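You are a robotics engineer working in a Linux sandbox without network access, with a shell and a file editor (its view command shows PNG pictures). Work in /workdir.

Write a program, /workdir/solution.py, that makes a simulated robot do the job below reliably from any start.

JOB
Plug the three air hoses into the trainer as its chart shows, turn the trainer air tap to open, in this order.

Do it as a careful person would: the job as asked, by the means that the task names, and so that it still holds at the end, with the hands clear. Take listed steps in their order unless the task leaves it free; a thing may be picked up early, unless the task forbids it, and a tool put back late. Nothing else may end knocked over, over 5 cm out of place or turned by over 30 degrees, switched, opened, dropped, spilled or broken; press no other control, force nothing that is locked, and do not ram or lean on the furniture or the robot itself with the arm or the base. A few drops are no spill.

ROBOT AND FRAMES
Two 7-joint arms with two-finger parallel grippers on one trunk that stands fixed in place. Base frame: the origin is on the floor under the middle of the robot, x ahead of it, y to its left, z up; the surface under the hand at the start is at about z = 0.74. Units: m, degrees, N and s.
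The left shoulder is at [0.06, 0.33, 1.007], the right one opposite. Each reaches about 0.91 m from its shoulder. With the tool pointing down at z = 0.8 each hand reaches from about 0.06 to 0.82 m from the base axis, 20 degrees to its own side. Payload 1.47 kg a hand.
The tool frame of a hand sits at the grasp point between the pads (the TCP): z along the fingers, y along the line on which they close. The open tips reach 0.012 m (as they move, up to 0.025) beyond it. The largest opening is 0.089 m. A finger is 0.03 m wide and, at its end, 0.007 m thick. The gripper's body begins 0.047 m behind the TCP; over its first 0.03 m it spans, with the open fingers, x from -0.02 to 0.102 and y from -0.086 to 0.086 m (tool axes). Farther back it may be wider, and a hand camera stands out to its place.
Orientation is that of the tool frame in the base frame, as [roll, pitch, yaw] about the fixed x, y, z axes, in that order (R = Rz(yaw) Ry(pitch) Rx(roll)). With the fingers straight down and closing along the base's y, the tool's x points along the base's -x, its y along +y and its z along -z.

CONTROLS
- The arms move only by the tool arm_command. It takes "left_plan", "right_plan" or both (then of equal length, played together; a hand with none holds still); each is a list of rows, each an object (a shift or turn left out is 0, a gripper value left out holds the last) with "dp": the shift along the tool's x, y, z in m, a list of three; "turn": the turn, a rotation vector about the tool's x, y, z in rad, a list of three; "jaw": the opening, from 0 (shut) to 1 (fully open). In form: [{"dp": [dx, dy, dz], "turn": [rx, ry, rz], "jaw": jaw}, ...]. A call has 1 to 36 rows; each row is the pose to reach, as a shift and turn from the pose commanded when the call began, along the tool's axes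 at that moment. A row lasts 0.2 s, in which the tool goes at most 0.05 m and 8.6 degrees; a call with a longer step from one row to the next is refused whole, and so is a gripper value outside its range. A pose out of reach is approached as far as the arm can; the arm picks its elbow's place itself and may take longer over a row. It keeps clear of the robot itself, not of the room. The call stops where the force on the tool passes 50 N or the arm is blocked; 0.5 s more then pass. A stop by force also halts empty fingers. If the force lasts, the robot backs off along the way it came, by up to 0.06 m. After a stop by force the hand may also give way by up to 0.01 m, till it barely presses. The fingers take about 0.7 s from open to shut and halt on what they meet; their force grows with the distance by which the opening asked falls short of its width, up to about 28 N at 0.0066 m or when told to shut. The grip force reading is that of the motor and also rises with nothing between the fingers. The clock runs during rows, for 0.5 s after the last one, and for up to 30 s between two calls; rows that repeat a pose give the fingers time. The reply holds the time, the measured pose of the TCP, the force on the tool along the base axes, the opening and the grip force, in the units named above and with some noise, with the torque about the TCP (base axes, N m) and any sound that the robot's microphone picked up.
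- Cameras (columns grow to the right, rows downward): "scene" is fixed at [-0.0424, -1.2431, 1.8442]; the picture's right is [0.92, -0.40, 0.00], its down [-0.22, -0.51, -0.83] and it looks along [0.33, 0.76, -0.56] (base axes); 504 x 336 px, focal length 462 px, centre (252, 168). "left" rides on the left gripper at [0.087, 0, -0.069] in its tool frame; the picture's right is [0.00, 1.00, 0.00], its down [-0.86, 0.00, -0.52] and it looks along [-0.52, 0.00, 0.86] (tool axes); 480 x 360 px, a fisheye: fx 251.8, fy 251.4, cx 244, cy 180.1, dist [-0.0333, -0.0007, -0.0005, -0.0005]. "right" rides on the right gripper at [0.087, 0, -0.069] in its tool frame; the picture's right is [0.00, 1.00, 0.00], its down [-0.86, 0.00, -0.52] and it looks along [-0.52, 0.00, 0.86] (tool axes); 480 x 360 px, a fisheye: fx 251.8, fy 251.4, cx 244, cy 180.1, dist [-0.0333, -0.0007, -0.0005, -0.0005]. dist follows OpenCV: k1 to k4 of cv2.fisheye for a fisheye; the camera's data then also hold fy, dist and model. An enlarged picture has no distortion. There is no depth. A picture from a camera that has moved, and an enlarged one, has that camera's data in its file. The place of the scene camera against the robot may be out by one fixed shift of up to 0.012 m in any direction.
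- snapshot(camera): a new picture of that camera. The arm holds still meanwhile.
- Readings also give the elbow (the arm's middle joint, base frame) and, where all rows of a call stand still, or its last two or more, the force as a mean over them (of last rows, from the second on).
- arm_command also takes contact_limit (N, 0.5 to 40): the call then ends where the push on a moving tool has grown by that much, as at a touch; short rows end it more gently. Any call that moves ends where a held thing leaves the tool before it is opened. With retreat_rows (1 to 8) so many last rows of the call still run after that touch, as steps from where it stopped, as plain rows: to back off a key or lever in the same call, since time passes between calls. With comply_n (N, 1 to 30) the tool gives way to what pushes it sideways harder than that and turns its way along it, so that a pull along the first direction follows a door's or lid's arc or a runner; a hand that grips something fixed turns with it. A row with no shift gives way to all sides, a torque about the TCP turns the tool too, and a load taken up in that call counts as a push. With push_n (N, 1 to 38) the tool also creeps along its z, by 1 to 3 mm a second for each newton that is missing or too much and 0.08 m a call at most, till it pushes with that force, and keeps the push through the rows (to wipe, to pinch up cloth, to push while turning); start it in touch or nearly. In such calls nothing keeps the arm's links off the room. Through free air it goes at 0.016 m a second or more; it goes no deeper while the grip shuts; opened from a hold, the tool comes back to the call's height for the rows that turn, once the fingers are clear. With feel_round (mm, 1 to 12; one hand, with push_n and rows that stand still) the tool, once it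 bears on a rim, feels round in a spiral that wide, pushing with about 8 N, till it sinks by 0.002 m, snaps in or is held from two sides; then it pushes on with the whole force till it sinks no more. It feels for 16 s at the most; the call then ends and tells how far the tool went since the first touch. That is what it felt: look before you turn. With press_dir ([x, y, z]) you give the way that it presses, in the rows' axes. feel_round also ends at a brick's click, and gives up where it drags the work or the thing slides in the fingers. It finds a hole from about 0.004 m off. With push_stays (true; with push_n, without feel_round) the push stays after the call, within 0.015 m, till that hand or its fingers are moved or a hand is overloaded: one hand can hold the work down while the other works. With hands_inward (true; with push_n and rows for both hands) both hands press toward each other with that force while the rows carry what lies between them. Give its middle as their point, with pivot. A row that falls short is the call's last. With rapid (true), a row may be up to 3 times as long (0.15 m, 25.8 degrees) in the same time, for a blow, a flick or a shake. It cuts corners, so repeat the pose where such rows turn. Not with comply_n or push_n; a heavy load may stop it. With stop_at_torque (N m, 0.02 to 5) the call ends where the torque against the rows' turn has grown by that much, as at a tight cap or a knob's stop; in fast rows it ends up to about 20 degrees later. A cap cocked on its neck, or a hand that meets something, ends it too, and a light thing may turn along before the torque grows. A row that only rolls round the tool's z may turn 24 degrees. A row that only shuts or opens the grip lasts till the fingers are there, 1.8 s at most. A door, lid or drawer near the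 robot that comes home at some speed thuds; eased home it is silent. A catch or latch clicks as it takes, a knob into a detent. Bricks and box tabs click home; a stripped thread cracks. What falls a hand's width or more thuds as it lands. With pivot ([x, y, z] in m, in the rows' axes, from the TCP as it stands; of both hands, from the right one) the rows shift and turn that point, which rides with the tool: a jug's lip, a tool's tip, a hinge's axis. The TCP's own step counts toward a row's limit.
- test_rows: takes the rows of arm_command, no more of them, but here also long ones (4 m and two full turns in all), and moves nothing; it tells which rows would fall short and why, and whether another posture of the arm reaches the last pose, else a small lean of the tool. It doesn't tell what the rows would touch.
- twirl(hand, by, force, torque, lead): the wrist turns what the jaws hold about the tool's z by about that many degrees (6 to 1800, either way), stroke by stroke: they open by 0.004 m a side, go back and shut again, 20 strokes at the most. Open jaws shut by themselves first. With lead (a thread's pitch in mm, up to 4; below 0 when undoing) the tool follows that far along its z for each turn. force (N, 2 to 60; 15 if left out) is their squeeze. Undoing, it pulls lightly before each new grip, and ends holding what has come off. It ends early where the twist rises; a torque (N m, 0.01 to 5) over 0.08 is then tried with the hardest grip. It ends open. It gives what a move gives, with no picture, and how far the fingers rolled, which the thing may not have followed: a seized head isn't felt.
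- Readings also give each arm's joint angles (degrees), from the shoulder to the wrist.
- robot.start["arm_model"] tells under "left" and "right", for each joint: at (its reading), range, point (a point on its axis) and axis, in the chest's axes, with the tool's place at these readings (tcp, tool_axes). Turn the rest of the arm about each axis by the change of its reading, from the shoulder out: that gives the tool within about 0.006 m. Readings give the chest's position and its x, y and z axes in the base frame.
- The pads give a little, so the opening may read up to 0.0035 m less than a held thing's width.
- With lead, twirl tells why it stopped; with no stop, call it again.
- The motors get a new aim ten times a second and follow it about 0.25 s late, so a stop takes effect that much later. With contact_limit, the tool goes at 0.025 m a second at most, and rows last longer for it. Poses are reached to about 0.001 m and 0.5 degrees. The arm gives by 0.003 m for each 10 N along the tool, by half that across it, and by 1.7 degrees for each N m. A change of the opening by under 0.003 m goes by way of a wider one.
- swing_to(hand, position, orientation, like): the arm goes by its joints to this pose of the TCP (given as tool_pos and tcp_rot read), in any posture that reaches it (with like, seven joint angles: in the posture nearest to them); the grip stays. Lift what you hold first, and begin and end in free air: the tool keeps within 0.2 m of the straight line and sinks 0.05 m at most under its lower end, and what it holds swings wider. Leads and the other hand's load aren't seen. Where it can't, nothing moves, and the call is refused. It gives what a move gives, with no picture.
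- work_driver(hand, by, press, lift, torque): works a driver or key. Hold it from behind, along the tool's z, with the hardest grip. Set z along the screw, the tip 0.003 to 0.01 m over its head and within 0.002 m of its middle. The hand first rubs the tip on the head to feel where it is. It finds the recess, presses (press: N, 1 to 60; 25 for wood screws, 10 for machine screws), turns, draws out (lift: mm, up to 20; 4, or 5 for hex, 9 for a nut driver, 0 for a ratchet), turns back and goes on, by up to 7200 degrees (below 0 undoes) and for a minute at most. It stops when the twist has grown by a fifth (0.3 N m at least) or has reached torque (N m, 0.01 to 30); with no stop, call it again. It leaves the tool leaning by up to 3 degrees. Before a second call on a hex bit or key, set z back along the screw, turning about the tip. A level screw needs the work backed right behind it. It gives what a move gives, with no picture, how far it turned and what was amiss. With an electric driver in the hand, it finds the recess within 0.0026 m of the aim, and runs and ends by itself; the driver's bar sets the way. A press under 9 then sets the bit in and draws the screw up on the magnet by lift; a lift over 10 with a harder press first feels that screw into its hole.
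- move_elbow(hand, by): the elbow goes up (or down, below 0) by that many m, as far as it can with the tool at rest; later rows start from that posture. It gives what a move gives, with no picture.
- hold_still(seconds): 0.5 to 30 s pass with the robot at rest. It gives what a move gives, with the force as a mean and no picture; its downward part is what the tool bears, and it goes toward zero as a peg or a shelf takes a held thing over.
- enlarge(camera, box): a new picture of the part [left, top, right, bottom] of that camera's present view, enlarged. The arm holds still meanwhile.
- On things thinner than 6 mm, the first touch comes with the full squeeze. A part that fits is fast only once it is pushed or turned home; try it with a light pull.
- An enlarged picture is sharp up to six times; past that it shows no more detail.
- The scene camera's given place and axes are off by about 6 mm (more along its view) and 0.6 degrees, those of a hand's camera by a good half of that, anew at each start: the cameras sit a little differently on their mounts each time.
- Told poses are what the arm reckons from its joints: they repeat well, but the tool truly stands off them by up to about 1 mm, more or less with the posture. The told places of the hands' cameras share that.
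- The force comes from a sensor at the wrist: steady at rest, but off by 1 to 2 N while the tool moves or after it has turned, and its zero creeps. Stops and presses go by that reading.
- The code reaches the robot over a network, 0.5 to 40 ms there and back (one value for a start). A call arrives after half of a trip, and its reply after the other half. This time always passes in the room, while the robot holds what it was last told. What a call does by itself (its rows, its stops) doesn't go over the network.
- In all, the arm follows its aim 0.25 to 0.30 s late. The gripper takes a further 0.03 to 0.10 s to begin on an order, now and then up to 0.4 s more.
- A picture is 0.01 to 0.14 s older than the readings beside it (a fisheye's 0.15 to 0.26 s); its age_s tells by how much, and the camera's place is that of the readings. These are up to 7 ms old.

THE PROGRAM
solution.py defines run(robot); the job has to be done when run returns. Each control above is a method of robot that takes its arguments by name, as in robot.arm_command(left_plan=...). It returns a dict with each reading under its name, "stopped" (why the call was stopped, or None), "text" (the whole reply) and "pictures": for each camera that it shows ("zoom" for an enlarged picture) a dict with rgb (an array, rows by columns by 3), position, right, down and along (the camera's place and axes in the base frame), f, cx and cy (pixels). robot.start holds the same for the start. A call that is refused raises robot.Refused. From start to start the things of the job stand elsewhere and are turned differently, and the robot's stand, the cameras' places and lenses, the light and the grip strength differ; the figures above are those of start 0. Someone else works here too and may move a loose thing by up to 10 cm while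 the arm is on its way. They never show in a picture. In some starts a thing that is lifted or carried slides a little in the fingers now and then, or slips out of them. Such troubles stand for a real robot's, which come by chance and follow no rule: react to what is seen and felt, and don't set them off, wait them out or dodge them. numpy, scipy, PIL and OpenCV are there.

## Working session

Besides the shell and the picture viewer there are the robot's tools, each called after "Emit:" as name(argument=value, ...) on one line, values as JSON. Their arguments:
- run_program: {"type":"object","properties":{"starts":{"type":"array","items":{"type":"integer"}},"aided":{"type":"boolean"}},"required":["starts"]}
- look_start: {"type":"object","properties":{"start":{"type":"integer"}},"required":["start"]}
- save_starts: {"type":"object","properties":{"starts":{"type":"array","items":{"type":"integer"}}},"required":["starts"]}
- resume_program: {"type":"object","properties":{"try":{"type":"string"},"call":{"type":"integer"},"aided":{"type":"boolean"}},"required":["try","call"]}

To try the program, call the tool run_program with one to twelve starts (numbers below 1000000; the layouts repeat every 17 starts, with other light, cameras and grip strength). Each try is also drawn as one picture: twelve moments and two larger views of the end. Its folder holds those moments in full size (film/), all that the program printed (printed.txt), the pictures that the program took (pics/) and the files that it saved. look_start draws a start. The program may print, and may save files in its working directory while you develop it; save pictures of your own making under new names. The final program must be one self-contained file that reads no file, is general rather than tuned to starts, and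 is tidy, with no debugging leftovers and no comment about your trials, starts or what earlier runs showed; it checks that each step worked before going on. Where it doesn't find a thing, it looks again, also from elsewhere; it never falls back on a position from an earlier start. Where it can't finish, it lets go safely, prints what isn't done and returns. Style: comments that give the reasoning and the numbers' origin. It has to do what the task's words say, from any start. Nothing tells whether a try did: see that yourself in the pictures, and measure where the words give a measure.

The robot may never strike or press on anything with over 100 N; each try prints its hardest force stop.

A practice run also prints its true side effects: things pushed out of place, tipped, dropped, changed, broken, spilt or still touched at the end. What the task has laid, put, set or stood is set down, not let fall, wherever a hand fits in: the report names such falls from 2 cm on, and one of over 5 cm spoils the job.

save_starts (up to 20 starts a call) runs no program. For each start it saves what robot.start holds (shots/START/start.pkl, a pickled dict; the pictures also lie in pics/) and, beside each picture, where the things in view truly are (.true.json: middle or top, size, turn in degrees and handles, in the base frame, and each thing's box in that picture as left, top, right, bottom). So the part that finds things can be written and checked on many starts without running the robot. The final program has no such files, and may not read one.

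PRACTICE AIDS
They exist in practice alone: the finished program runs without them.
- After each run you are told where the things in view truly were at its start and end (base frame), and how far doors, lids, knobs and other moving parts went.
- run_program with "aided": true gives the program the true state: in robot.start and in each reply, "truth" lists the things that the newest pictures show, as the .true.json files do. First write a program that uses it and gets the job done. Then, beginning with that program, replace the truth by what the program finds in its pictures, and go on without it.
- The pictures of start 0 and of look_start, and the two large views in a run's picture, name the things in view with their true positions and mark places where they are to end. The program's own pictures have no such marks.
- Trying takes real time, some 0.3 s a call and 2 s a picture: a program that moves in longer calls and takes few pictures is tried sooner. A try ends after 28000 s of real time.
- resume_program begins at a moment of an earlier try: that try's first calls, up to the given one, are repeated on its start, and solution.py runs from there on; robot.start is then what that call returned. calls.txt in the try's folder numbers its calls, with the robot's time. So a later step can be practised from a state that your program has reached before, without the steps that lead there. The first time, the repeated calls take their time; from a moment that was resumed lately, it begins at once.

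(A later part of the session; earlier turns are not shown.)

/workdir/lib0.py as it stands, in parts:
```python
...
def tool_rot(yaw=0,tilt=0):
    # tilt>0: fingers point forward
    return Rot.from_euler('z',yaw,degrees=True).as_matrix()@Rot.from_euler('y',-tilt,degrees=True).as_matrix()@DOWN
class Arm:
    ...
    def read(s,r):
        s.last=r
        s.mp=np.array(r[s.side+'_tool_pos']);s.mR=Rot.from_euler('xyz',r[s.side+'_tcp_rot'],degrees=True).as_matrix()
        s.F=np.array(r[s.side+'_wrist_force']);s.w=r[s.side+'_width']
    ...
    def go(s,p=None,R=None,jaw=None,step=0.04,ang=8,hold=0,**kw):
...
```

Emit:
run_program(starts=[0], aided=true)

```text
start 0: the program ran to its end; ended at 17 s after 15 calls; force stops 0; side effects: none; picture: runs/002_start0/film.png
truly, at the start (base frame, m): blue air hose middle [0.383, 0.18, 0.743]; blue hose plug middle [0.362, 0.418, 0.747], turned 5.0 degrees; blue hose plug middle [0.401, -0.058, 0.747], turned 5.0 degrees; red air hose middle [0.483, 0.107, 0.743]; red hose plug middle [0.485, 0.346, 0.747], turned -1.0 degrees; red hose plug middle [0.477, -0.132, 0.747], turned -1.0 degrees; yellow air hose middle [0.391, -0.066, 0.743]; yellow hose plug middle [0.35, 0.169, 0.747], turned 10.0 degrees; yellow hose plug middle [0.43, -0.302, 0.747], turned 10.0 degrees; trainer air tap middle [0.576, 0.275, 0.828], turned to -0.0 degrees (shut 0.0, open 90.0)
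truly, at the end (base frame, m): blue air hose middle [0.383, 0.18, 0.743]; blue hose plug middle [0.362, 0.418, 0.747], turned 5.0 degrees; blue hose plug middle [0.401, -0.058, 0.747], turned 5.0 degrees; red air hose middle [0.483, 0.107, 0.743]; red hose plug middle [0.485, 0.346, 0.747], turned -1.0 degrees; red hose plug middle [0.477, -0.132, 0.747], turned -1.0 degrees; yellow air hose middle [0.391, -0.066, 0.743]; yellow hose plug middle [0.35, 0.169, 0.747], turned 10.0 degrees; yellow hose plug middle [0.43, -0.302, 0.747], turned 10.0 degrees; trainer air tap middle [0.576, 0.275, 0.828], turned to -0.0 degrees (shut 0.0, open 90.0); blue valve middle [0.383, -0.608, 0.771], turned -90.0 degrees; red valve middle [0.487, -0.608, 0.771], turned -90.0 degrees
truly, parts that move: trainer air tap turns from 0 (shut) to 90 (open) degrees: -0 at the start, -0 to -0 on the way, -0 at the end; gauge needle turns from 0 (shut) to 243 (open) degrees: -0 at the start, -0 to -0 on the way, -0 at the end
4, 'cy': 253.2, 'age_s': 0.226, 'rgb': (480, 480, 3)}
left t 6.8 goal [0.47 0.25 0.83] at [0.4706 0.25   0.8304] [179.8, 20.1, 179.9] F [ 0.   0.1 -0.2] T [-0.01, 0.0, -0.01] w 0.0888 0.1 None [7.7, -3.5, 1.7, 154.8, -20.4, 9.5, -151.1]
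2.15 times; it has an f, cx and cy of its own
{'position': array([0.3657, 0.251 , 0.8656]), 'right': array([7.0e-04, 1.0e+00, 3.4e-03]), 'down': array([ 0.6262, -0.0031,  0.7796]), 'along': array([ 0.7796,  0.0016, -0.6262]), 'f': 542.3, 'cx': 196.4, 'cy': 253.2, 'age_s': 0.236, 'rgb': (480, 480, 3)}
5.91 times; it has an f, cx and cy of its own
{'position': array([0.3657, 0.251 , 0.8655]), 'right': array([7.0e-04, 1.0e+00, 3.4e-03]), 'down': array([ 0.6264, -0.0031,  0.7795]), 'along': array([ 0.7795,  0.0016, -0.6264]), 'f': 1487.2, 'cx': 239.8, 'cy': 240.6, 'age_s': 0.246, 'rgb': (480, 480, 3)}
left t 8.2 goal [0.47 0.1  0.83] at [0.4702 0.0994 0.8304] [179.8, 20.0, 179.9] F [0.2 0.1 0.2] T [-0.03, 0.01, -0.03] w 0.0888 0.1 None [17.0, 5.9, 12.6, 140.8, -35.8, 19.3, -118.2]
2.17 times; it has an f, cx and cy of its own
{'position': array([0.3654, 0.1001, 0.8655]), 'right': array([2.0e-04, 1.0e+00, 3.6e-03]), 'down': array([ 0.6266, -0.0029,  0.7793]), 'along': array([ 0.7793,  0.0022, -0.6266]), 'f': 545.3, 'cx': 250.6, 'cy': 252.9, 'age_s': 0.231, 'rgb': (480, 480, 3)}
left t 9.8 goal [ 0.47 -0.08  0.83] at [ 0.4698 -0.0802  0.8299] [179.8, 19.9, 179.9] F [-0.4  0.4  0.1] T [-0.05, -0.05, -0.02] w 0.0888 0.1 None [31.9, 25.0, 17.8, 112.7, -39.5, 36.1, -101.8]
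2.17 times; it has an f, cx and cy of its own
{'position': array([ 0.3651, -0.0794,  0.8654]), 'right': array([0.   , 1.   , 0.004]), 'down': array([ 0.6288, -0.0032,  0.7776]), 'along': array([ 0.7777,  0.0025, -0.6288]), 'f': 545.3, 'cx': 250.6, 'cy': 252.9, 'age_s': 0.217, 'rgb': (480, 480, 3)}
left t 13.7 goal [0.485 0.346 0.85 ] at [0.4849 0.3458 0.8499] [-180.0, -0.1, 179.9] F [ 0.   0.1 -0.1] T [-0.02, 0.0, 0.0] w 0.0888 0.1 None [-86.4, 42.1, 90.0, 132.0, -50.5, 60.3, -145.4]
left t 16.6 goal [0.485 0.346 0.8  ] at [0.4856 0.3464 0.8001] [179.9, -0.1, -91.1] F [-0.6  0.3  0.3] T [-0.08, -0.11, -0.03] w 0.0444 0.0 None [-72.7, 26.1, 69.8, 135.4, -38.1, 41.8, -65.8]
2.82 times; it has an f, cx and cy of its own
{'position': array([0.4847, 0.261 , 0.8696]), 'right': array([-0.9998,  0.0187,  0.0015]), 'down': array([0.0168, 0.857 , 0.5152]), 'along': array([ 0.0083,  0.5151, -0.8572]), 'f': 710.6, 'cx': 252.8, 'cy': 240.2, 'age_s': 0.23, 'rgb': (480, 480, 3)}
```

```bash
cd /workdir; ls -R runs/002_start0 | head -90; head -50 runs/002_start0/printed.txt; cat runs/002_start0/calls.txt | cut -c1-200
```

```text
runs/002_start0:
calls.txt
film
film.png
log.pkl
pics
printed.txt
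solution.py

runs/002_start0/film:
00_0s.png
01_0s.png
02_5s.png
03_5s.png
04_5s.png
05_5s.png
06_14s.png
07_14s.png
08_14s.png
09_14s.png
10_17s.png
11_17s.png

runs/002_start0/pics:
000_left.json
000_left.png
000_right.json
000_right.png
000_scene.json
000_scene.png
003_zoom.json
003_zoom.png
006_zoom.json
006_zoom.png
008_zoom.json
008_zoom.png
009_zoom.json
009_zoom.png
011_zoom.json
011_zoom.png
013_zoom.json
013_zoom.png
017_zoom.json
017_zoom.png
right t 2.0 goal [ 0.35 -0.35  1.1 ] at [ 0.3497 -0.3499  1.0995] [179.8, 0.0, -179.9] F [ 0.1  0.1 -0.3] T [-0.01, 0.0, -0.01] w 0.0888 0.1 None [32.9, -40.8, -23.7, 126.3, -15.0, 91.8, -166.0]
left t 3.8 goal [0.47 0.25 0.9 ] at [0.4702 0.2502 0.9002] [180.0, -0.3, -179.7] F [0.1 0.7 0. ] T [-0.08, 0.0, 0.0] w 0.0888 0.0 None [61.6, -7.3, -49.8, 133.7, -7.0, 51.5, -163.3]
time: 3.8
left_tool_pos: [0.4702, 0.2502, 0.9002]
left_tcp_rot: [180.0, -0.3, -179.7]
left_wrist_force: [0.1, 0.7, 0.0]
left_torque: [-0.08, 0.0, 0.0]
left_width: 0.0888
left_grip_force: 0.0
left_joint angles: [61.6, -7.3, -49.8, 133.7, -7.0, 51.5, -163.3]
left_elbow: [0.094, 0.3519, 1.3018]
right_tool_pos: [0.35, -0.3494, 1.0998]
right_tcp_rot: [-180.0, 0.0, -180.0]
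right_wrist_force: [0.0, 0.0, -0.2]
right_torque: [0.01, -0.01, 0.01]
right_width: 0.0888
right_grip_force: 0.1
right_joint angles: [32.9, -40.7, -23.5, 126.3, -15.1, 91.9, -165.9]
right_elbow: [-0.0578, -0.4309, 1.261]
left joints allow a turn about the tool's z of: [50.0, -340.0]
chest position: [0.0001, 0.0, 1.0071]
chest axes: [[1.0, 0.0, 0.0], [0.0, 1.0, 0.0], [0.0, 0.0, 1.0]] [] ['stopped', 'text', 'time', 'left_tool_pos', 'left_tcp_rot', 'left_wrist_force', 'left_torque', 'left_width', 'left_grip_force', 'left_joint angles', 'left_elbow', 'right_tool_pos', 'right_tcp_rot', 'right_wrist_force', 'right_torque', 'right_width', 'right_grip_force', 'right_joint angles', 'right_elbow', "left joints allow a turn about the tool's z of", 'chest position', 'chest axes', 'truth', 'pictures']
2.15 times; it has an f, cx and cy of its own
{'position': array([0.384 , 0.2507, 0.9696]), 'right': array([-5.e-03,  1.e+00, -3.e-04]), 'down': array([0.8584, 0.0045, 0.513 ]), 'along': array([ 0.513 ,  0.0023, -0.8584]), 'f': 542.3, 'cx': 196.4, 'cy': 253.2, 'age_s': 0.234, 'rgb': (480, 480, 3)}
left t 5.3 goal [0.56  0.275 0.93 ] at [0.5599 0.274  0.9304] [-179.8, -14.9, -179.9] F [ 0.1 -0.1  0.2] T [0.0, 0.02, 0.02] w 0.0888 0.1 None [7.0, 20.1, -1.7, 95.2, 2.2, 79.6, -175.2]
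2.15 times; it has an f, cx and cy of its own
{'position': array([0.4944, 0.2751, 1.0193]), 'right': array([-0.0032,  1.    , -0.0023]), 'down': array([0.96  , 0.0037, 0.2798]), 'along': array([ 0.2798, -0.0014, -0.96  ]), 'f': 542.3, 'cx': 196.4, 'cy': 253.2, 'age_s': 0.226, 'rgb': (480, 480, 3)}
left t 6.8 goal [0.47 0.25 0.83] at [0.4706 0.25   0.8304] [179.8, 20.1, 179.9] F [ 0.   0.1 -0.2] T [-0.01, 0.0, -0.01] w 0.0888 0.1 None [7.7, -3.5, 1.7, 154.8, -20.4, 9.5, -151.1]
2.15 times; it has an f, cx and cy of its own
{'position': array([0.3657, 0.251 , 0.8656]), 'right': array([7.0e-04, 1.0e+00, 3.4e-03]), 'down': array([ 0.6262, -0.0031,  0.7796]), 'along': array([ 0.7796,  0.0016, -0.6262]), 'f': 542.3, 'cx': 196.4, 'cy': 253.2, 'age_s': 0.236, 'rgb': (480, 480, 3)}
5.91 times; it has an f, cx and cy of its own
{'position': array([0.3657, 0.251 , 0.8655]), 'right': array([7.0e-04, 1.0e+00, 3.4e-03]), 'down': array([ 0.6264, -0.0031,  0.7795]), 'along': array([ 0.7795,  0.0016, -0.6264]), 'f': 1487.2, 'cx': 239.8, 'cy': 240.6, 'age_s': 0.246, 'rgb': (480, 480, 3)}
left t 8.2 goal [0.47 0.1  0.83] at [0.4702 0.0994 0.8304] [179.8, 20.0, 179.9] F [0.2 0.1 0.2] T [-0.03, 0.01, -0.03] w 0.0888 0.1 None [17.0, 5.9, 12.6, 140.8, -35.8, 19.3, -118.2]
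2.17 times; it has an f, cx and cy of its own
{'position': array([0.3654, 0.1001, 0.8655]), 'right': array([2.0e-04, 1.0e+00, 3.6e-03]), 'down': array([ 0.6266, -0.0029,  0.7793]), 'along': array([ 0.7793,  0.0022, -0.6266]), 'f': 545.3, 'cx': 250.6, 'cy': 252.9, 'age_s': 0.231, 'rgb': (480, 480, 3)}
left t 9.8 goal [ 0.47 -0.08  0.83] at [ 0.4698 -0.0802  0.8299] [179.8, 19.9, 179.9] F [-0.4  0.4  0.1] T [-0.05, -0.05, -0.02] w 0.0888 0.1 None [31.9, 25.0, 17.8, 112.7, -39.5, 36.1, -101.8]
2.17 times; it has an f, cx and cy of its own
{'position': array([ 0.3651, -0.0794,  0.8654]), 'right': array([0.   , 1.   , 0.004]), 'down': array([ 0.6288, -0.0032,  0.7776]), 'along': array([ 0.7777,  0.0025, -0.6288]), 'f': 545.3, 'cx': 250.6, 'cy': 252.9, 'age_s': 0.217, 'rgb': (480, 480, 3)}
left t 13.7 goal [0.485 0.346 0.85 ] at [0.4849 0.3458 0.8499] [-180.0, -0.1, 179.9] F [ 0.   0.1 -0.1] T [-0.02, 0.0, 0.0] w 0.0888 0.1 None [-86.4, 42.1, 90.0, 132.0, -50.5, 60.3, -145.4]
left t 16.6 goal [0.485 0.346 0.8  ] at [0.4856 0.3464 0.8001] [179.9, -0.1, -91.1] F [-0.6  0.3  0.3] T [-0.08, -0.11, -0.03] w 0.0444 0.0 None [-72.7, 26.1, 69.8, 135.4, -38.1, 41.8, -65.8]
2.82 times; it has an f, cx and cy of its own
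{'position': array([0.4847, 0.261 , 0.8696]), 'right': array([-0.9998,  0.0187,  0.0015]), 'down': array([0.0168, 0.857 , 0.5152]), 'along': array([ 0.0083,  0.5151, -0.8572]), 'f': 710.6, 'cx': 252.8, 'cy': 240.2, 'age_s': 0.23, 'rgb': (480, 480, 3)}
1 2.0 s arm_command
2 3.8 s arm_command
3 3.8 s enlarge
4 5.3 s arm_command
5 5.3 s enlarge
6 6.8 s arm_command
7 6.8 s enlarge
8 6.8 s enlarge
9 8.2 s arm_command
10 8.2 s enlarge
11 9.8 s arm_command
12 9.8 s enlarge
13 13.7 s arm_command
14 16.6 s arm_command
15 16.6 s enlarge
```

```bash
cd /workdir; cat > mont.py <<'EOF'
import sys,numpy as np
from PIL import Image,ImageDraw
# usage: mont.py out cols size rot files...
out,cols,size,rot=sys.argv[1],int(sys.argv[2]),int(sys.argv[3]),int(sys.argv[4]);fs=sys.argv[5:]
ims=[Image.open(f).convert('RGB').rotate(rot) for f in fs]
ims=[i.resize((size,int(size*i.height/i.width)),Image.LANCZOS) for i in ims]
h=max(i.height for i in ims);rows=-(-len(ims)//cols)
M=Image.new('RGB',(cols*size,rows*h))
for k,i in enumerate(ims):
    ImageDraw.Draw(i).text((2,2),fs[k].split('/')[-1],fill=(255,0,255));M.paste(i,((k%cols)*size,(k//cols)*h))
M.save(out)
EOF
python3 mont.py v/a.png 3 480 180 runs/002_start0/pics/*zoom.png
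```

```text
(no output)
```

View /workdir/v/a.png

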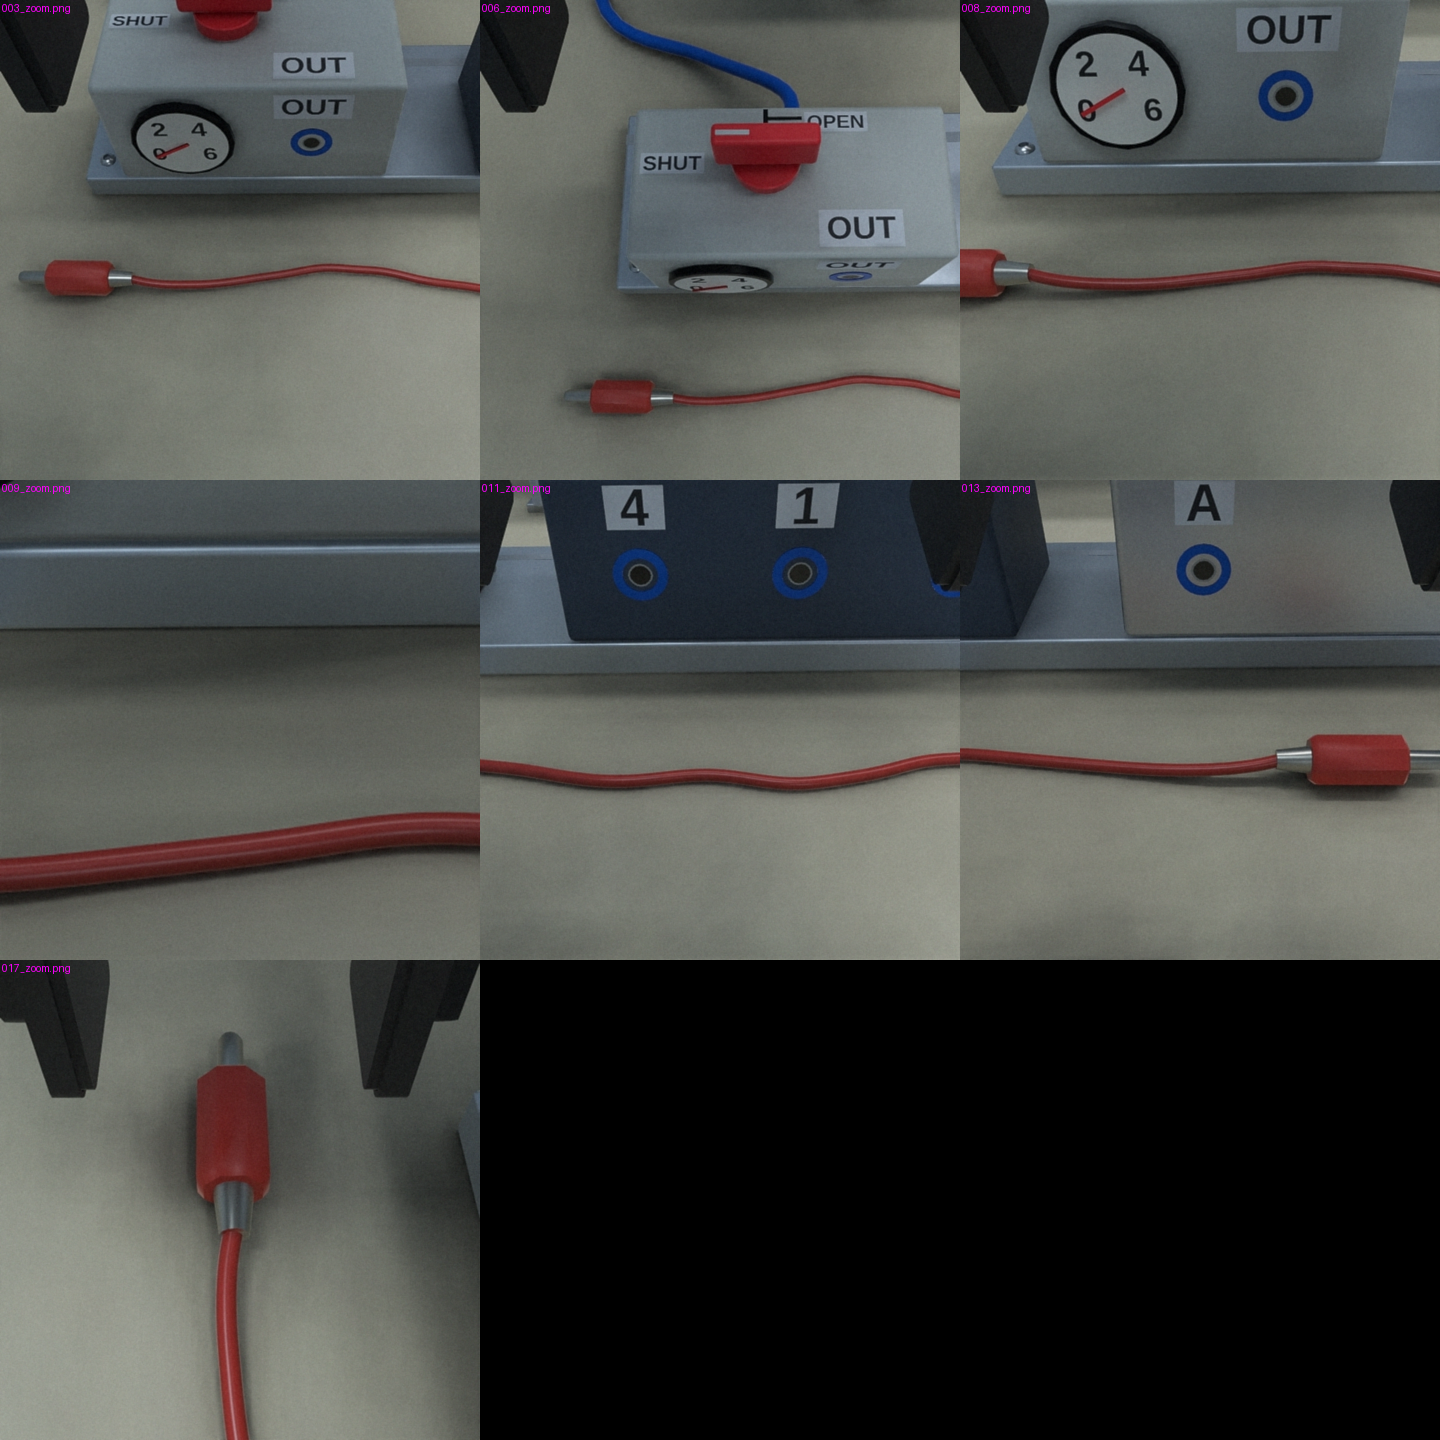

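```bash
cd /workdir; cat >> lib0.py <<'EOF'
CAM_P=np.array([0.087,0,-0.069]);_a=np.arctan2(0.5175,0.8557)
CAM_R=np.array([[0,1,0],[-np.cos(_a),0,-np.sin(_a)],[-np.sin(_a),0,np.cos(_a)]]).T
def fish(c,X):
    r=np.hypot(X[0],X[1]);th=np.arctan2(r,X[2]);k=c['dist']
    d=th*(1+k[0]*th**2+k[1]*th**4+k[2]*th**6+k[3]*th**8)/max(r,1e-9)
    return np.array([c['cx']+c['f']*d*X[0],c['cy']+c['fy']*d*X[1]])
LOG=[]
def zoom(a,P,half,tag=''):
    c=a.robot.start['pictures'][a.side] if a.side in a.robot.start['pictures'] else dict(f=251.8,fy=251.4,cx=244,cy=180.1,dist=[-0.0333,-0.0007,-0.0005,-0.0005])
    u=fish(c,CAM_R.T@(a.mR.T@(np.array(P)-a.mp)-CAM_P))
    u=np.clip(u,[half,half],[480-half,360-half])
    r=a.robot.enlarge(camera=a.side,box=[int(u[0]-half),int(u[1]-half),int(u[0]+half),int(u[1]+half)])
    pic=r['pictures']['zoom'];pic.update(tag=tag,side=a.side,p=a.mp,R=a.mR,w=a.w,truth=r.get('truth'),q=a.last[a.side+'_joint angles']);LOG.append(pic)
    pickle.dump(LOG,open('log.pkl','wb'))
    return pic
EOF
cat lib0.py > solution.py; cat >> solution.py <<'EOF'
def run(robot):
    L=Arm(robot,'left');Rr=Arm(robot,'right')
    Rr.go([0.35,-0.45,1.1],tool_rot(0,0))
    for p,yaw,tilt,tgt,h in [([0.47,0.2,0.85],0,10,0.2,90),([0.47,0.1,0.85],0,10,0.1,90),([0.47,-0.03,0.85],0,10,-0.03,90),([0.47,-0.13,0.85],0,10,-0.13,90),
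        ([0.40,-0.08,0.88],0,20,-0.08,110),([0.40,0.14,0.88],0,20,0.14,110),([0.50,0.1,0.84],0,0,0.1,100),([0.50,0.1,0.90],0,0,0.1,90),([0.47,0.05,0.85],35,10,0.1,90),([0.47,0.15,0.85],-25,10,0.1,90),([0.47,0.1,0.85],0,30,0.1,90)]:
        L.go(p,tool_rot(yaw,tilt),hold=2)
        zoom(L,[0.545,tgt,0.78],h,'ring')
    L.go([0.42,0.27,0.85],tool_rot(45,0))
    for j in [1,0.7,0.4,0.17,0]:
        L.go(jaw=j,hold=2)
        zoom(L,L.mp+L.mR@[0,0,0.015],130 if j>0.5 else 70,'finger')
    for j in [0,0.17,0.35]:
        L.go([0.42,0.27,0.775],jaw=j,hold=2)
        r=L.go([0.42,0.27,0.755],step=0.001,contact_limit=3);print(r['text'][:200])
        r=robot.hold_still(seconds=0.5);L.read(r);print(L.mp,L.F)
    L.go([0.42,0.27,0.85])
    # the plug from several sides
    P=[0.485,0.346,0.747]
    for p,yaw,tilt in [([0.485,0.346,0.81],90,0),([0.485,0.396,0.81],90,0),([0.47,0.346,0.80],0,0),([0.45,0.346,0.79],0,25),([0.485,0.346,0.80],135,0)]:
        L.go(p,tool_rot(yaw,tilt),jaw=0.7,hold=2)
        zoom(L,P,50,'plug')
EOF
```

```text
(no output)
```

Emit:
run_program(starts=[0], aided=true)

```text
start 0: the program ran to its end; ended at 65 s after 54 calls; force stops 0; side effects: none; picture: runs/003_start0/film.png
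truly, at the start (base frame, m): blue air hose middle [0.383, 0.18, 0.743]; blue hose plug middle [0.362, 0.418, 0.747], turned 5.0 degrees; blue hose plug middle [0.401, -0.058, 0.747], turned 5.0 degrees; red air hose middle [0.483, 0.107, 0.743]; red hose plug middle [0.485, 0.346, 0.747], turned -1.0 degrees; red hose plug middle [0.477, -0.132, 0.747], turned -1.0 degrees; yellow air hose middle [0.391, -0.066, 0.743]; yellow hose plug middle [0.35, 0.169, 0.747], turned 10.0 degrees; yellow hose plug middle [0.43, -0.302, 0.747], turned 10.0 degrees; trainer air tap middle [0.576, 0.275, 0.828], turned to -0.0 degrees (shut 0.0, open 90.0)
truly, at the end (base frame, m): blue air hose middle [0.383, 0.18, 0.743]; blue hose plug middle [0.362, 0.418, 0.747], turned 5.0 degrees; blue hose plug middle [0.401, -0.058, 0.747], turned 5.0 degrees; red air hose middle [0.483, 0.107, 0.743]; red hose plug middle [0.485, 0.346, 0.747], turned -1.0 degrees; red hose plug middle [0.477, -0.132, 0.747], turned -1.0 degrees; yellow air hose middle [0.391, -0.066, 0.743]; yellow hose plug middle [0.35, 0.169, 0.747], turned 10.0 degrees; yellow hose plug middle [0.43, -0.302, 0.747], turned 10.0 degrees; trainer air tap middle [0.576, 0.275, 0.828], turned to -0.0 degrees (shut 0.0, open 90.0); blue valve middle [0.383, -0.608, 0.771], turned -90.0 degrees; red valve middle [0.487, -0.608, 0.771], turned -90.0 degrees; blue valve middle [0.383, -0.658, 0.771], turned -90.0 degrees; blanking block middle [0.487, -0.658, 0.761], turned -90.0 degrees; valve board middle [0.435, -0.658, 0.744], turned -90.0 degrees; red valve middle [0.487, -0.708, 0.771], turned -90.0 degrees
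truly, parts that move: trainer air tap turns from 0 (shut) to 90 (open) degrees: -0 at the start, -0 to -0 on the way, -0 at the end; gauge needle turns from 0 (shut) to 243 (open) degrees: -0 at the start, -0 to -0 on the way, -0 at the end
.5 goal [0.42  0.27  0.755] at [0.4193 0.27   0.7654] [-179.9, -0.2, -135.0] F [-0.2  0.   0.3] T [0.01, -0.02, 0.0] w 0.0149 0.1 stopped in row 12 (left hand): the force on the tool changed by as much as was asked; the commanded pose now lies on the row's line, as far along as the tool got [-42.0, 8.2, 49.0, 150.6, -14.5, 24.7, -115.0]
time: 43.5
left_tool_pos: [0.4193, 0.27, 0.7654]
left_tcp_rot: [-179.9, -0.2, -135.0]
left_wrist_force: [-0.2, 0.0, 0.3]
left_torque: [0.01, -0.02, 0.0]
left_width: 0.0149
left_grip_force: 0.1
left_jo
[0.4192 0.27   0.7654] [-0.1 -0.2  0.2]
left t 45.7 goal [0.42  0.27  0.775] at [0.4204 0.2698 0.7749] [-179.9, -0.2, -135.0] F [ 0.  -0.1 -0.3] T [0.02, 0.0, 0.01] w 0.0307 0.0 None [-43.4, 5.8, 51.3, 150.5, -9.8, 26.2, -118.5]
left t 48.7 goal [0.42  0.27  0.755] at [0.4204 0.2696 0.7652] [-179.9, -0.1, -135.0] F [-0.2  0.4  0.4] T [-0.06, -0.02, 0.0] w 0.0307 0.1 stopped in row 12 (left hand): the force on the tool changed by as much as was asked; the commanded pose now lies on the row's line, as far along as the tool got [-41.7, 8.6, 48.7, 150.3, -15.1, 24.7, -114.6]
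time: 48.7
left_tool_pos: [0.4204, 0.2696, 0.7652]
left_tcp_rot: [-179.9, -0.1, -135.0]
left_wrist_force: [-0.2, 0.4, 0.4]
left_torque: [-0.06, -0.02, 0.0]
left_width: 0.0307
left_grip_force: 0.1
left
[0.4204 0.2696 0.7653] [-0.2  0.2  0. ]
left t 50.8 goal [0.42 0.27 0.85] at [0.4196 0.27   0.8502] [-179.8, 0.0, -135.1] F [-0.3  0.3  0.1] T [-0.04, -0.04, 0.01] w 0.0307 0.1 None [-40.8, -14.3, 50.9, 147.8, 16.7, 42.4, -138.4]
left t 53.0 goal [0.485 0.346 0.81 ] at [0.4855 0.3465 0.8104] [-179.8, -0.1, -90.3] F [-0.4  0.   0.3] T [-0.02, -0.06, -0.01] w 0.0619 0.1 None [-49.8, 10.4, 47.0, 137.4, -12.8, 35.9, -83.1]
left t 54.4 goal [0.485 0.396 0.81 ] at [0.4846 0.396  0.81  ] [-179.8, 0.0, -89.9] F [-0.4 -0.2  0.3] T [0.01, -0.06, 0.0] w 0.0619 0.1 None [-53.5, 10.8, 44.2, 136.6, -12.7, 36.2, -89.4]
left t 57.8 goal [0.47  0.346 0.8  ] at [0.4697 0.3462 0.7996] [179.8, 0.2, 179.9] F [ 0.  -0.1 -0.1] T [0.04, 0.01, 0.02] w 0.0619 0.1 None [-67.5, 14.6, 63.9, 140.4, -23.5, 35.2, -165.1]
left t 60.2 goal [0.45  0.346 0.79 ] at [0.4499 0.3461 0.7903] [-180.0, 25.0, 179.9] F [0.  0.3 0.4] T [-0.02, 0.03, 0.0] w 0.0619 0.0 None [-94.4, 23.3, 76.8, 152.4, -99.7, 13.1, -106.4]
left t 64.8 goal [0.485 0.346 0.8  ] at [0.4849 0.3464 0.8002] [-180.0, 0.2, -45.1] F [-0.4 -0.1 -0.1] T [-0.03, -0.07, -0.02] w 0.0619 0.0 None [-72.2, 25.2, 69.3, 135.7, -37.4, 41.4, -20.1]
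```

```bash
cd /workdir; grep -E "^(left t|\[)" runs/003_start0/printed.txt | cut -c1-140 | sed -n 17,20p; python3 mont.py v/a.png 4 360 180 $(ls runs/003_start0/pics/*zoom.png | sed -n '2p;4,7p;12p;15p;17,21p')
```

```text
left t 34.0 goal [0.42 0.27 0.85] at [0.4201 0.2701 0.8497] [-179.8, -0.2, -135.0] F [-0.2  0.2 -0.4] T [-0.07, -0.04, -0.01] w 0.0 22.1 Non
left t 35.4 goal [0.42  0.27  0.775] at [0.42   0.2703 0.7745] [-179.9, -0.2, -135.0] F [0.1 0.1 0.3] T [-0.05, 0.02, -0.02] w 0.0 22.6 None
left t 38.4 goal [0.42  0.27  0.755] at [0.4204 0.27   0.7646] [-179.9, -0.2, -135.0] F [-0.1  0.1 -0.1] T [-0.01, -0.04, 0.01] w 0.0 22.6 s
[0.4204 0.27   0.7646] [-0.1  0.   0.1]
```

View /workdir/v/a.png

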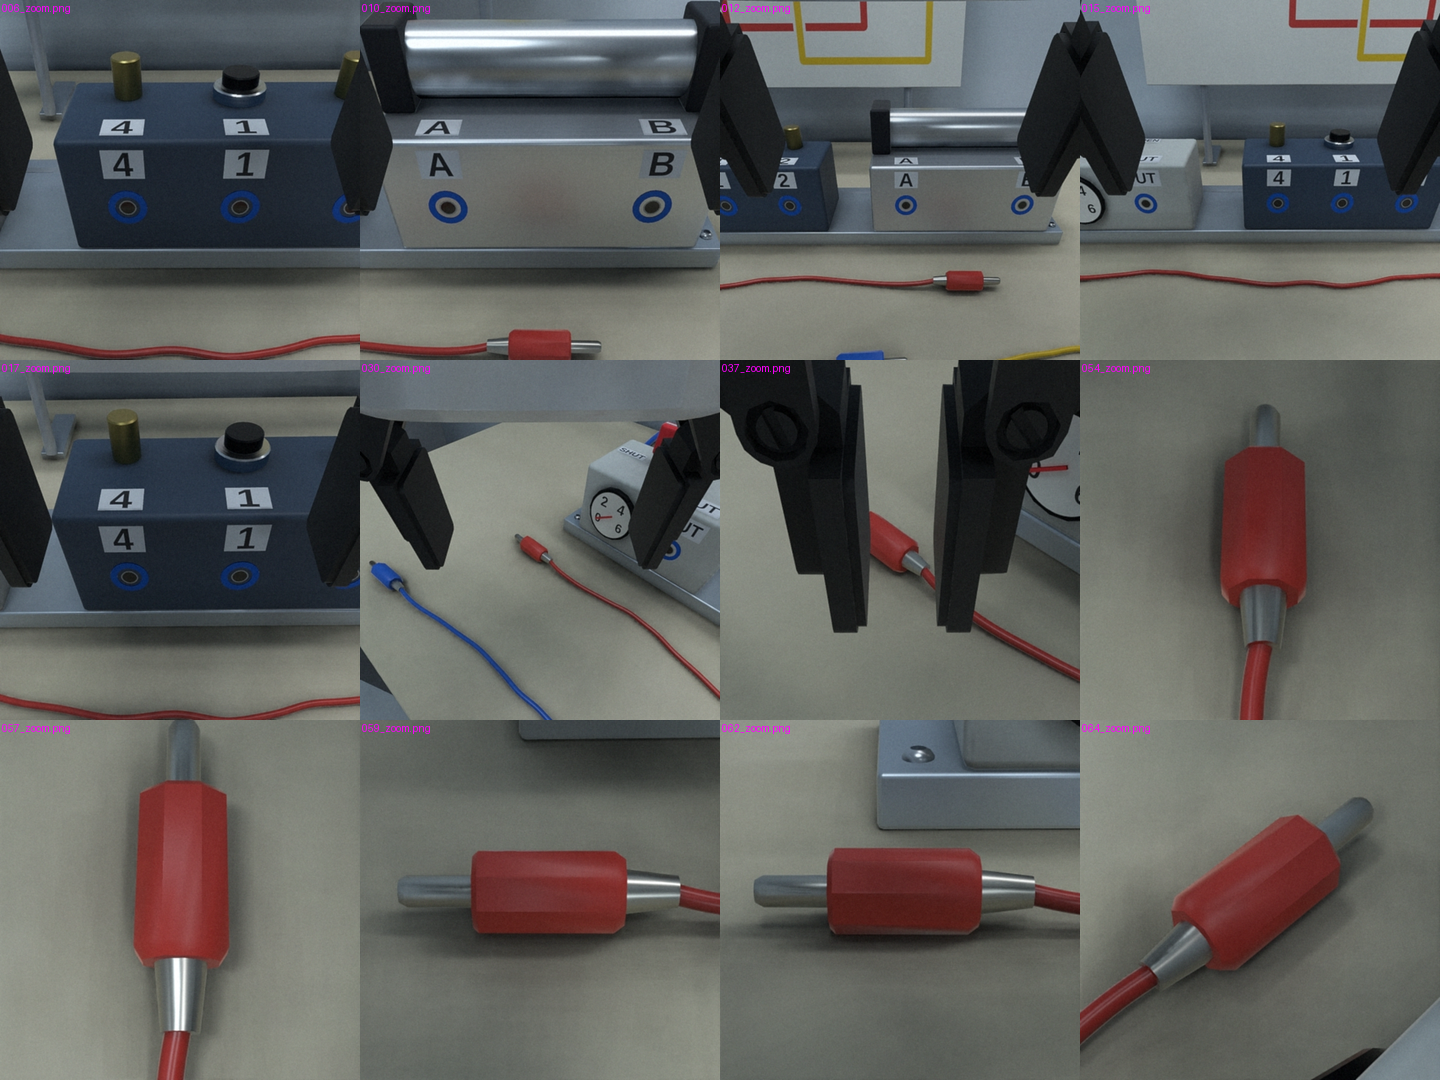

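```bash
cd /workdir; cat > ba0.py <<'EOF'
import pickle,numpy as np,cv2
from scipy.optimize import least_squares
from scipy.spatial.transform import Rotation as Rot
from scipy.ndimage import map_coordinates
np.set_printoptions(precision=4,suppress=True,linewidth=150)
log=pickle.load(open('runs/003_start0/log.pkl','rb'))
def axes(p):
    M=np.array([p['right'],p['down'],p['along']]).T;u,s,v=np.linalg.svd(M);return u@v
def proj(p,X,c=np.zeros(6)):
    R=p['R'];A=R@Rot.from_rotvec(c[3:6]).as_matrix()@R.T@axes(p);o=p['position']+R@c[:3]
    Y=(X-o)@A;return np.stack([p['cx']+p['f']*Y[...,0]/Y[...,2],p['cy']+p['f']*Y[...,1]/Y[...,2]],-1)
if __name__=='__main__':
  obs=[]
  for k,p in enumerate(log):
    if p['tag']!='ring':continue
    print(k,p['f'],p['cx'],p['cy'],p['R'].T@(p['position']-p['p']),p['R'].T@p['along'])
    im=cv2.GaussianBlur(p['rgb'].astype(np.float32),(0,0),0.8);b=(im[...,2]-im[...,0])/(im[...,2]+im[...,0]+10)
    n,l,st,ce=cv2.connectedComponentsWithStats((b>0.5).astype(np.uint8))
    for i in range(1,n):
        if st[i,4]<100:continue
        cs,h=cv2.findContours((l==i).astype(np.uint8),cv2.RETR_CCOMP,cv2.CHAIN_APPROX_NONE)
        if len(cs)<2:continue
        c=max(cs,key=len);e=cv2.fitEllipse(c)
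        if abs(cv2.contourArea(c)/(np.pi*e[1][0]*e[1][1]/4)-1)>0.012:continue
        d=axes(p)@[(e[0][0]-p['cx'])/p['f'],(e[0][1]-p['cy'])/p['f'],1];X=p['position']+d*(0.54-p['position'][0])/d[0]
        print('   ',np.array(e[0]),np.array(e[1]),X, im[l==i].mean(0));obs.append((k,np.array(e[0]),X,c[:,0]))
  pickle.dump(obs,open('v/obs.pkl','wb'))
EOF
python3 ba0.py
```

```text
0 548.9 242.9 79.1 [ 0.0862  0.0007 -0.0691] [-0.5173  0.0013  0.8557]
    [345.8913 205.5878] [39.7375 50.5456] [0.54   0.2386 0.7827] [12.9236 39.4783 89.7138]
1 547.3 239.8 76.8 [ 0.0861  0.0011 -0.0691] [-0.5174  0.0009  0.8557]
    [159.4163 203.786 ] [42.0485 51.8143] [0.54   0.0711 0.7827] [15.0073 41.1455 91.4537]
    [309.1628 203.3759] [42.622  51.5565] [0.54   0.126  0.7823] [14.3236 40.5335 89.8086]
2 547.3 239.8 76.8 [ 0.0861  0.001  -0.0691] [-0.5169  0.0004  0.8561]
    [363.2882 203.3746] [41.6394 53.0023] [0.54   0.0158 0.7821] [ 16.3334  45.2624 100.3127]
    [ 90.6215 204.1405] [38.1113 51.0232] [ 0.54   -0.0842  0.7828] [16.9243 44.6866 98.6007]
3 547.3 239.8 76.8 [ 0.0863  0.0011 -0.0689] [-0.5182  0.0005  0.8552]
    [361.9467 203.1006] [38.7448 49.9188] [ 0.54   -0.084   0.7814] [ 17.3594  46.2221 102.8058]
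    [ 90.0094 203.8699] [37.6932 50.4708] [ 0.54   -0.1842  0.7821] [17.174  42.7709 91.5051]
4 425.1 239.8 127.3 [ 0.0861  0.0012 -0.069 ] [-0.5184  0.0009  0.8551]
    [386.4284 205.4913] [24.4423 30.8676] [0.54   0.0157 0.7819] [ 18.0284  46.9179 100.4099]
    [ 76.3868 206.3357] [21.2027 28.7112] [ 0.54   -0.1843  0.7828] [ 21.8907  48.5155 101.2658]
    [231.4191 205.9162] [23.6042 26.2222] [ 0.54   -0.0844  0.7824] [ 20.4555  47.9745 102.7286]
5 425.9 239.8 129.6 [ 0.0866  0.0011 -0.069 ] [-0.5174  0.0011  0.8557]
    [215.6226 208.7356] [26.6596 29.2348] [0.54   0.1257 0.7825] [15.7652 44.9924 96.699 ]
    [129.8101 208.9866] [25.3549 30.292 ] [0.54   0.0706 0.7827] [ 18.5528  49.2307 105.0885]
    [391.596  208.1671] [21.8148 28.781 ] [0.54   0.2389 0.7819] [ 20.4834  49.138  104.0786]
6 466.8 242.6 78.4 [ 0.086   0.0008 -0.0694] [-0.5171  0.0008  0.8559]
    [306.6952 190.6632] [36.6034 50.3873] [0.54   0.1252 0.7813] [12.8374 37.4157 82.5736]
    [159.7199 191.99  ] [36.1496 51.2564] [0.54   0.0702 0.7818] [14.1713 40.0203 88.7774]
7 594.1 242.8 193.5 [ 0.0864  0.001  -0.069 ] [-0.5178  0.0007  0.8555]
    [303.2616 220.9176] [27.8017 49.0475] [0.54   0.1251 0.7806] [16.8332 39.1709 83.2007]
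    [158.4101 221.8335] [27.838  49.3467] [0.54   0.07   0.7811] [19.2391 43.9836 93.457 ]
8 535.5 245.8 53.2 [ 0.0857  0.0004 -0.0693] [-0.5179  0.0012  0.8554]
    [ 46.0832 119.1403] [45.5494 57.4863] [0.54   0.0176 0.7824] [15.6076 41.4834 91.9992]
    [187.5993 174.7025] [37.918  50.1876] [0.54   0.0728 0.782 ] [15.2299 44.3803 99.3998]
    [302.1923 219.7482] [29.5531 47.1608] [0.54   0.1279 0.7816] [ 19.326   48.3893 104.2779]
9 533.2 288.0 52.5 [ 0.0871  0.0009 -0.0689] [-0.517   0.0008  0.8559]
    [301.0081 180.4064] [38.212  48.9578] [0.54   0.1243 0.7812] [12.4607 35.3365 78.2674]
    [178.3916 214.4742] [31.468  47.9532] [0.54   0.0692 0.7815] [ 17.9781  46.4542 101.605 ]
10 592.9 239.8 190.7 [ 0.0863  0.0011 -0.0691] [-0.5175 -0.0003  0.8557]
    [149.3763 230.9355] [51.499  57.2161] [0.54   0.0706 0.7831] [14.6599 42.4066 95.3785]
    [314.9803 230.9476] [51.8027 57.2275] [0.54   0.1257 0.7829] [14.2848 44.0382 99.3049]
```

```bash
cd /workdir; cat > ba1.py <<'EOF'
from ba0 import *
obs=pickle.load(open('v/obs.pkl','rb'))
Y0=np.array([0.239,0.126,0.071,0.016,-0.084,-0.184])
def refine(p,X):
    # ring edges in the face plane
    im=p['rgb'].astype(np.float32);b=im[...,2]-0.5*(im[...,0]+im[...,1])
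    X=X.copy()
    for it in range(3):
        a=np.linspace(0,2*np.pi,72,endpoint=False);r=np.arange(0.003,0.0115,0.0001)
        D=np.stack([0*a,np.cos(a),np.sin(a)],1)
        U=proj(p,X+D[:,None]*r[None,:,None]);v=map_coordinates(cv2.GaussianBlur(b,(0,0),1),[U[...,1],U[...,0]],order=3)
        g=np.gradient(v,axis=1);ro=r[g.argmin(1)];ri=r[g.argmax(1)]
        s=np.linalg.lstsq(np.c_[D[:,1:],np.ones(72)],ro,rcond=None)[0];X[1:]+=s[:2]
    return proj(p,X),s[2],np.median(ri),X
O=[]
for k,u,X,c in obs:
    u2,ro,ri,X=refine(log[k],X);O.append((k,np.abs(Y0-X[1]).argmin(),u2,ro,ri))
print(np.mean([o[3:] for o in O],0),np.std([o[3:] for o in O],0)*1000)
def res(x):
    c=x[:6];P=x[6:].reshape(6,3)
    return np.concatenate([proj(log[k],P[j],c)-u for k,j,u,_,_ in O]+[c[:3]/0.003,c[3:]/0.006])
s=least_squares(res,np.r_[np.zeros(6),np.c_[0.54+0*Y0,Y0,0.782+0*Y0].ravel()],x_scale=0.001)
print(s.x[:3],np.degrees(s.x[3:6]));print(s.x[6:].reshape(6,3));print(np.c_[[o[0] for o in O],s.fun[:-6].reshape(-1,2)].T.round(1))
print(np.sqrt(np.diag(np.linalg.inv(s.jac.T@s.jac)))[:9])
np.save('v/c0.npy',s.x[:6])
EOF
python3 ba1.py
```

```text
[0.0096 0.006 ] [0.0891 0.1037]
[ 0.0032  0.0008 -0.0006] [-0.1768 -0.1267  0.2482]
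[[ 0.538   0.2396  0.7822]
 [ 0.5365  0.1263  0.7824]
 [ 0.5365  0.0714  0.7824]
 [ 0.5372  0.0166  0.782 ]
 [ 0.5366 -0.0835  0.7825]
 [ 0.5356 -0.1831  0.7829]]
[[ 0.   1.   1.   2.   2.   3.   3.   4.   4.   4.   5.   5.   5.   6.   6.   7.   7.   8.   8.   8.   9.   9.  10.  10. ]
 [ 0.2 -1.  -1.   0.1 -0.1 -0.1 -0.   0.3  0.1  0.3 -0.1 -0.  -0.4  1.2  1.2  1.2  1.2 -0.5 -0.4 -0.1 -0.4 -0.4 -0.4 -0.6]
 [-0.3 -1.1 -1.  -0.5 -0.9  0.8 -0.  -0.3  0.1  0.1 -0.1  0.   0.5 -0.  -0.2  0.4  0.4  0.4 -0.  -0.   0.9  0.8  0.3 -0.1]]
[0.0009 0.0008 0.001  0.003  0.0032 0.0025 0.0031 0.001  0.0023]
```

```bash
cd /workdir; cat lib0.py > solution.py; cat >> solution.py <<'EOF'
def plugs(tr,col):
    h=[t for t in tr if t['name']==col+' air hose'][0];E=np.array(h['corners'][:2]);out=[]
    for t in tr:
        if t['name']==col+' hose plug':
            c=np.array(t['centre']);e=E[np.linalg.norm(E-c,axis=1).argmin()];d=c-e
            y=np.degrees(np.arctan2(d[1],d[0]));y2=t['yaw']+90*round((y-t['yaw'])/90);print(t,y,y2)
            out.append((c,y2 if abs(y-y2)<4 else y))
    return out
def run(robot):
    L=Arm(robot,'left');Rr=Arm(robot,'right')
    home={L:[0.35,0.35,1.05],Rr:[0.35,-0.35,1.05]}
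    Rr.go(home[Rr],tool_rot(-20,0))
    for a,col,py in [(L,'red',0.1263),(Rr,'red',-0.0837),(L,'blue',0.2393),(Rr,'blue',0.0713),(L,'yellow',0.0163),(Rr,'yellow',-0.1837)]:
        a.go([0.40,0.15 if a is L else -0.05,1.05],tool_rot(0,0))
        tr=robot.snapshot(camera=a.side)['truth']
        if isinstance(tr,dict): tr=tr['things']
        c,yaw=max([p for p in plugs(tr,col) if p[0][2]<0.77],key=lambda p:p[0][1]*(1 if a is L else -1))
        d=np.array([np.cos(np.radians(yaw)),np.sin(np.radians(yaw)),0]);g=c-0.007*d
        a.go([g[0],g[1],0.82],tool_rot(yaw),jaw=0.35)
        a.go([g[0],g[1],0.7674],step=0.02,hold=1)
        zoom(a,c,60,'pre')
        a.go(jaw=0,hold=3)
        zoom(a,c,60,'held')
        a.go([g[0],g[1],0.802],step=0.02)
        a.go([0.536-0.06,py,0.802],tool_rot(0),step=0.02)
        a.go([0.536-0.037,py,0.802],step=0.01,hold=2)
        zoom(a,a.mp+[0.01,0,-0.02],60,'front')
        for x in [0.032,0.028,0.025,0.022,0.020,0.018,0.016,0.014]:
            r=a.go([0.536-x,py,0.802],step=0.002,hold=2)
            print([l for l in r['text'].split('\n') if 'sound' in l or 'heard' in l or 'click' in l])
            if abs(a.F[0])>25:break
        zoom(a,a.mp+[0.01,0,-0.02],60,'in')
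        for k in range(6):
            a.go(a.p-[0.001,0,0],hold=2)
            if a.F[0]>5:break
        a.go(jaw=0.35,hold=2)
        zoom(a,a.mp+[0.01,0,-0.02],60,'rel')
        a.go(a.p+[-0.005,0,0.08])
        a.go(home[a],tool_rot(20 if a is L else -20))
    L.go([0.4,0.1,1.05],tool_rot(0));robot.snapshot(camera='left')
EOF
```

```text
(no output)
```

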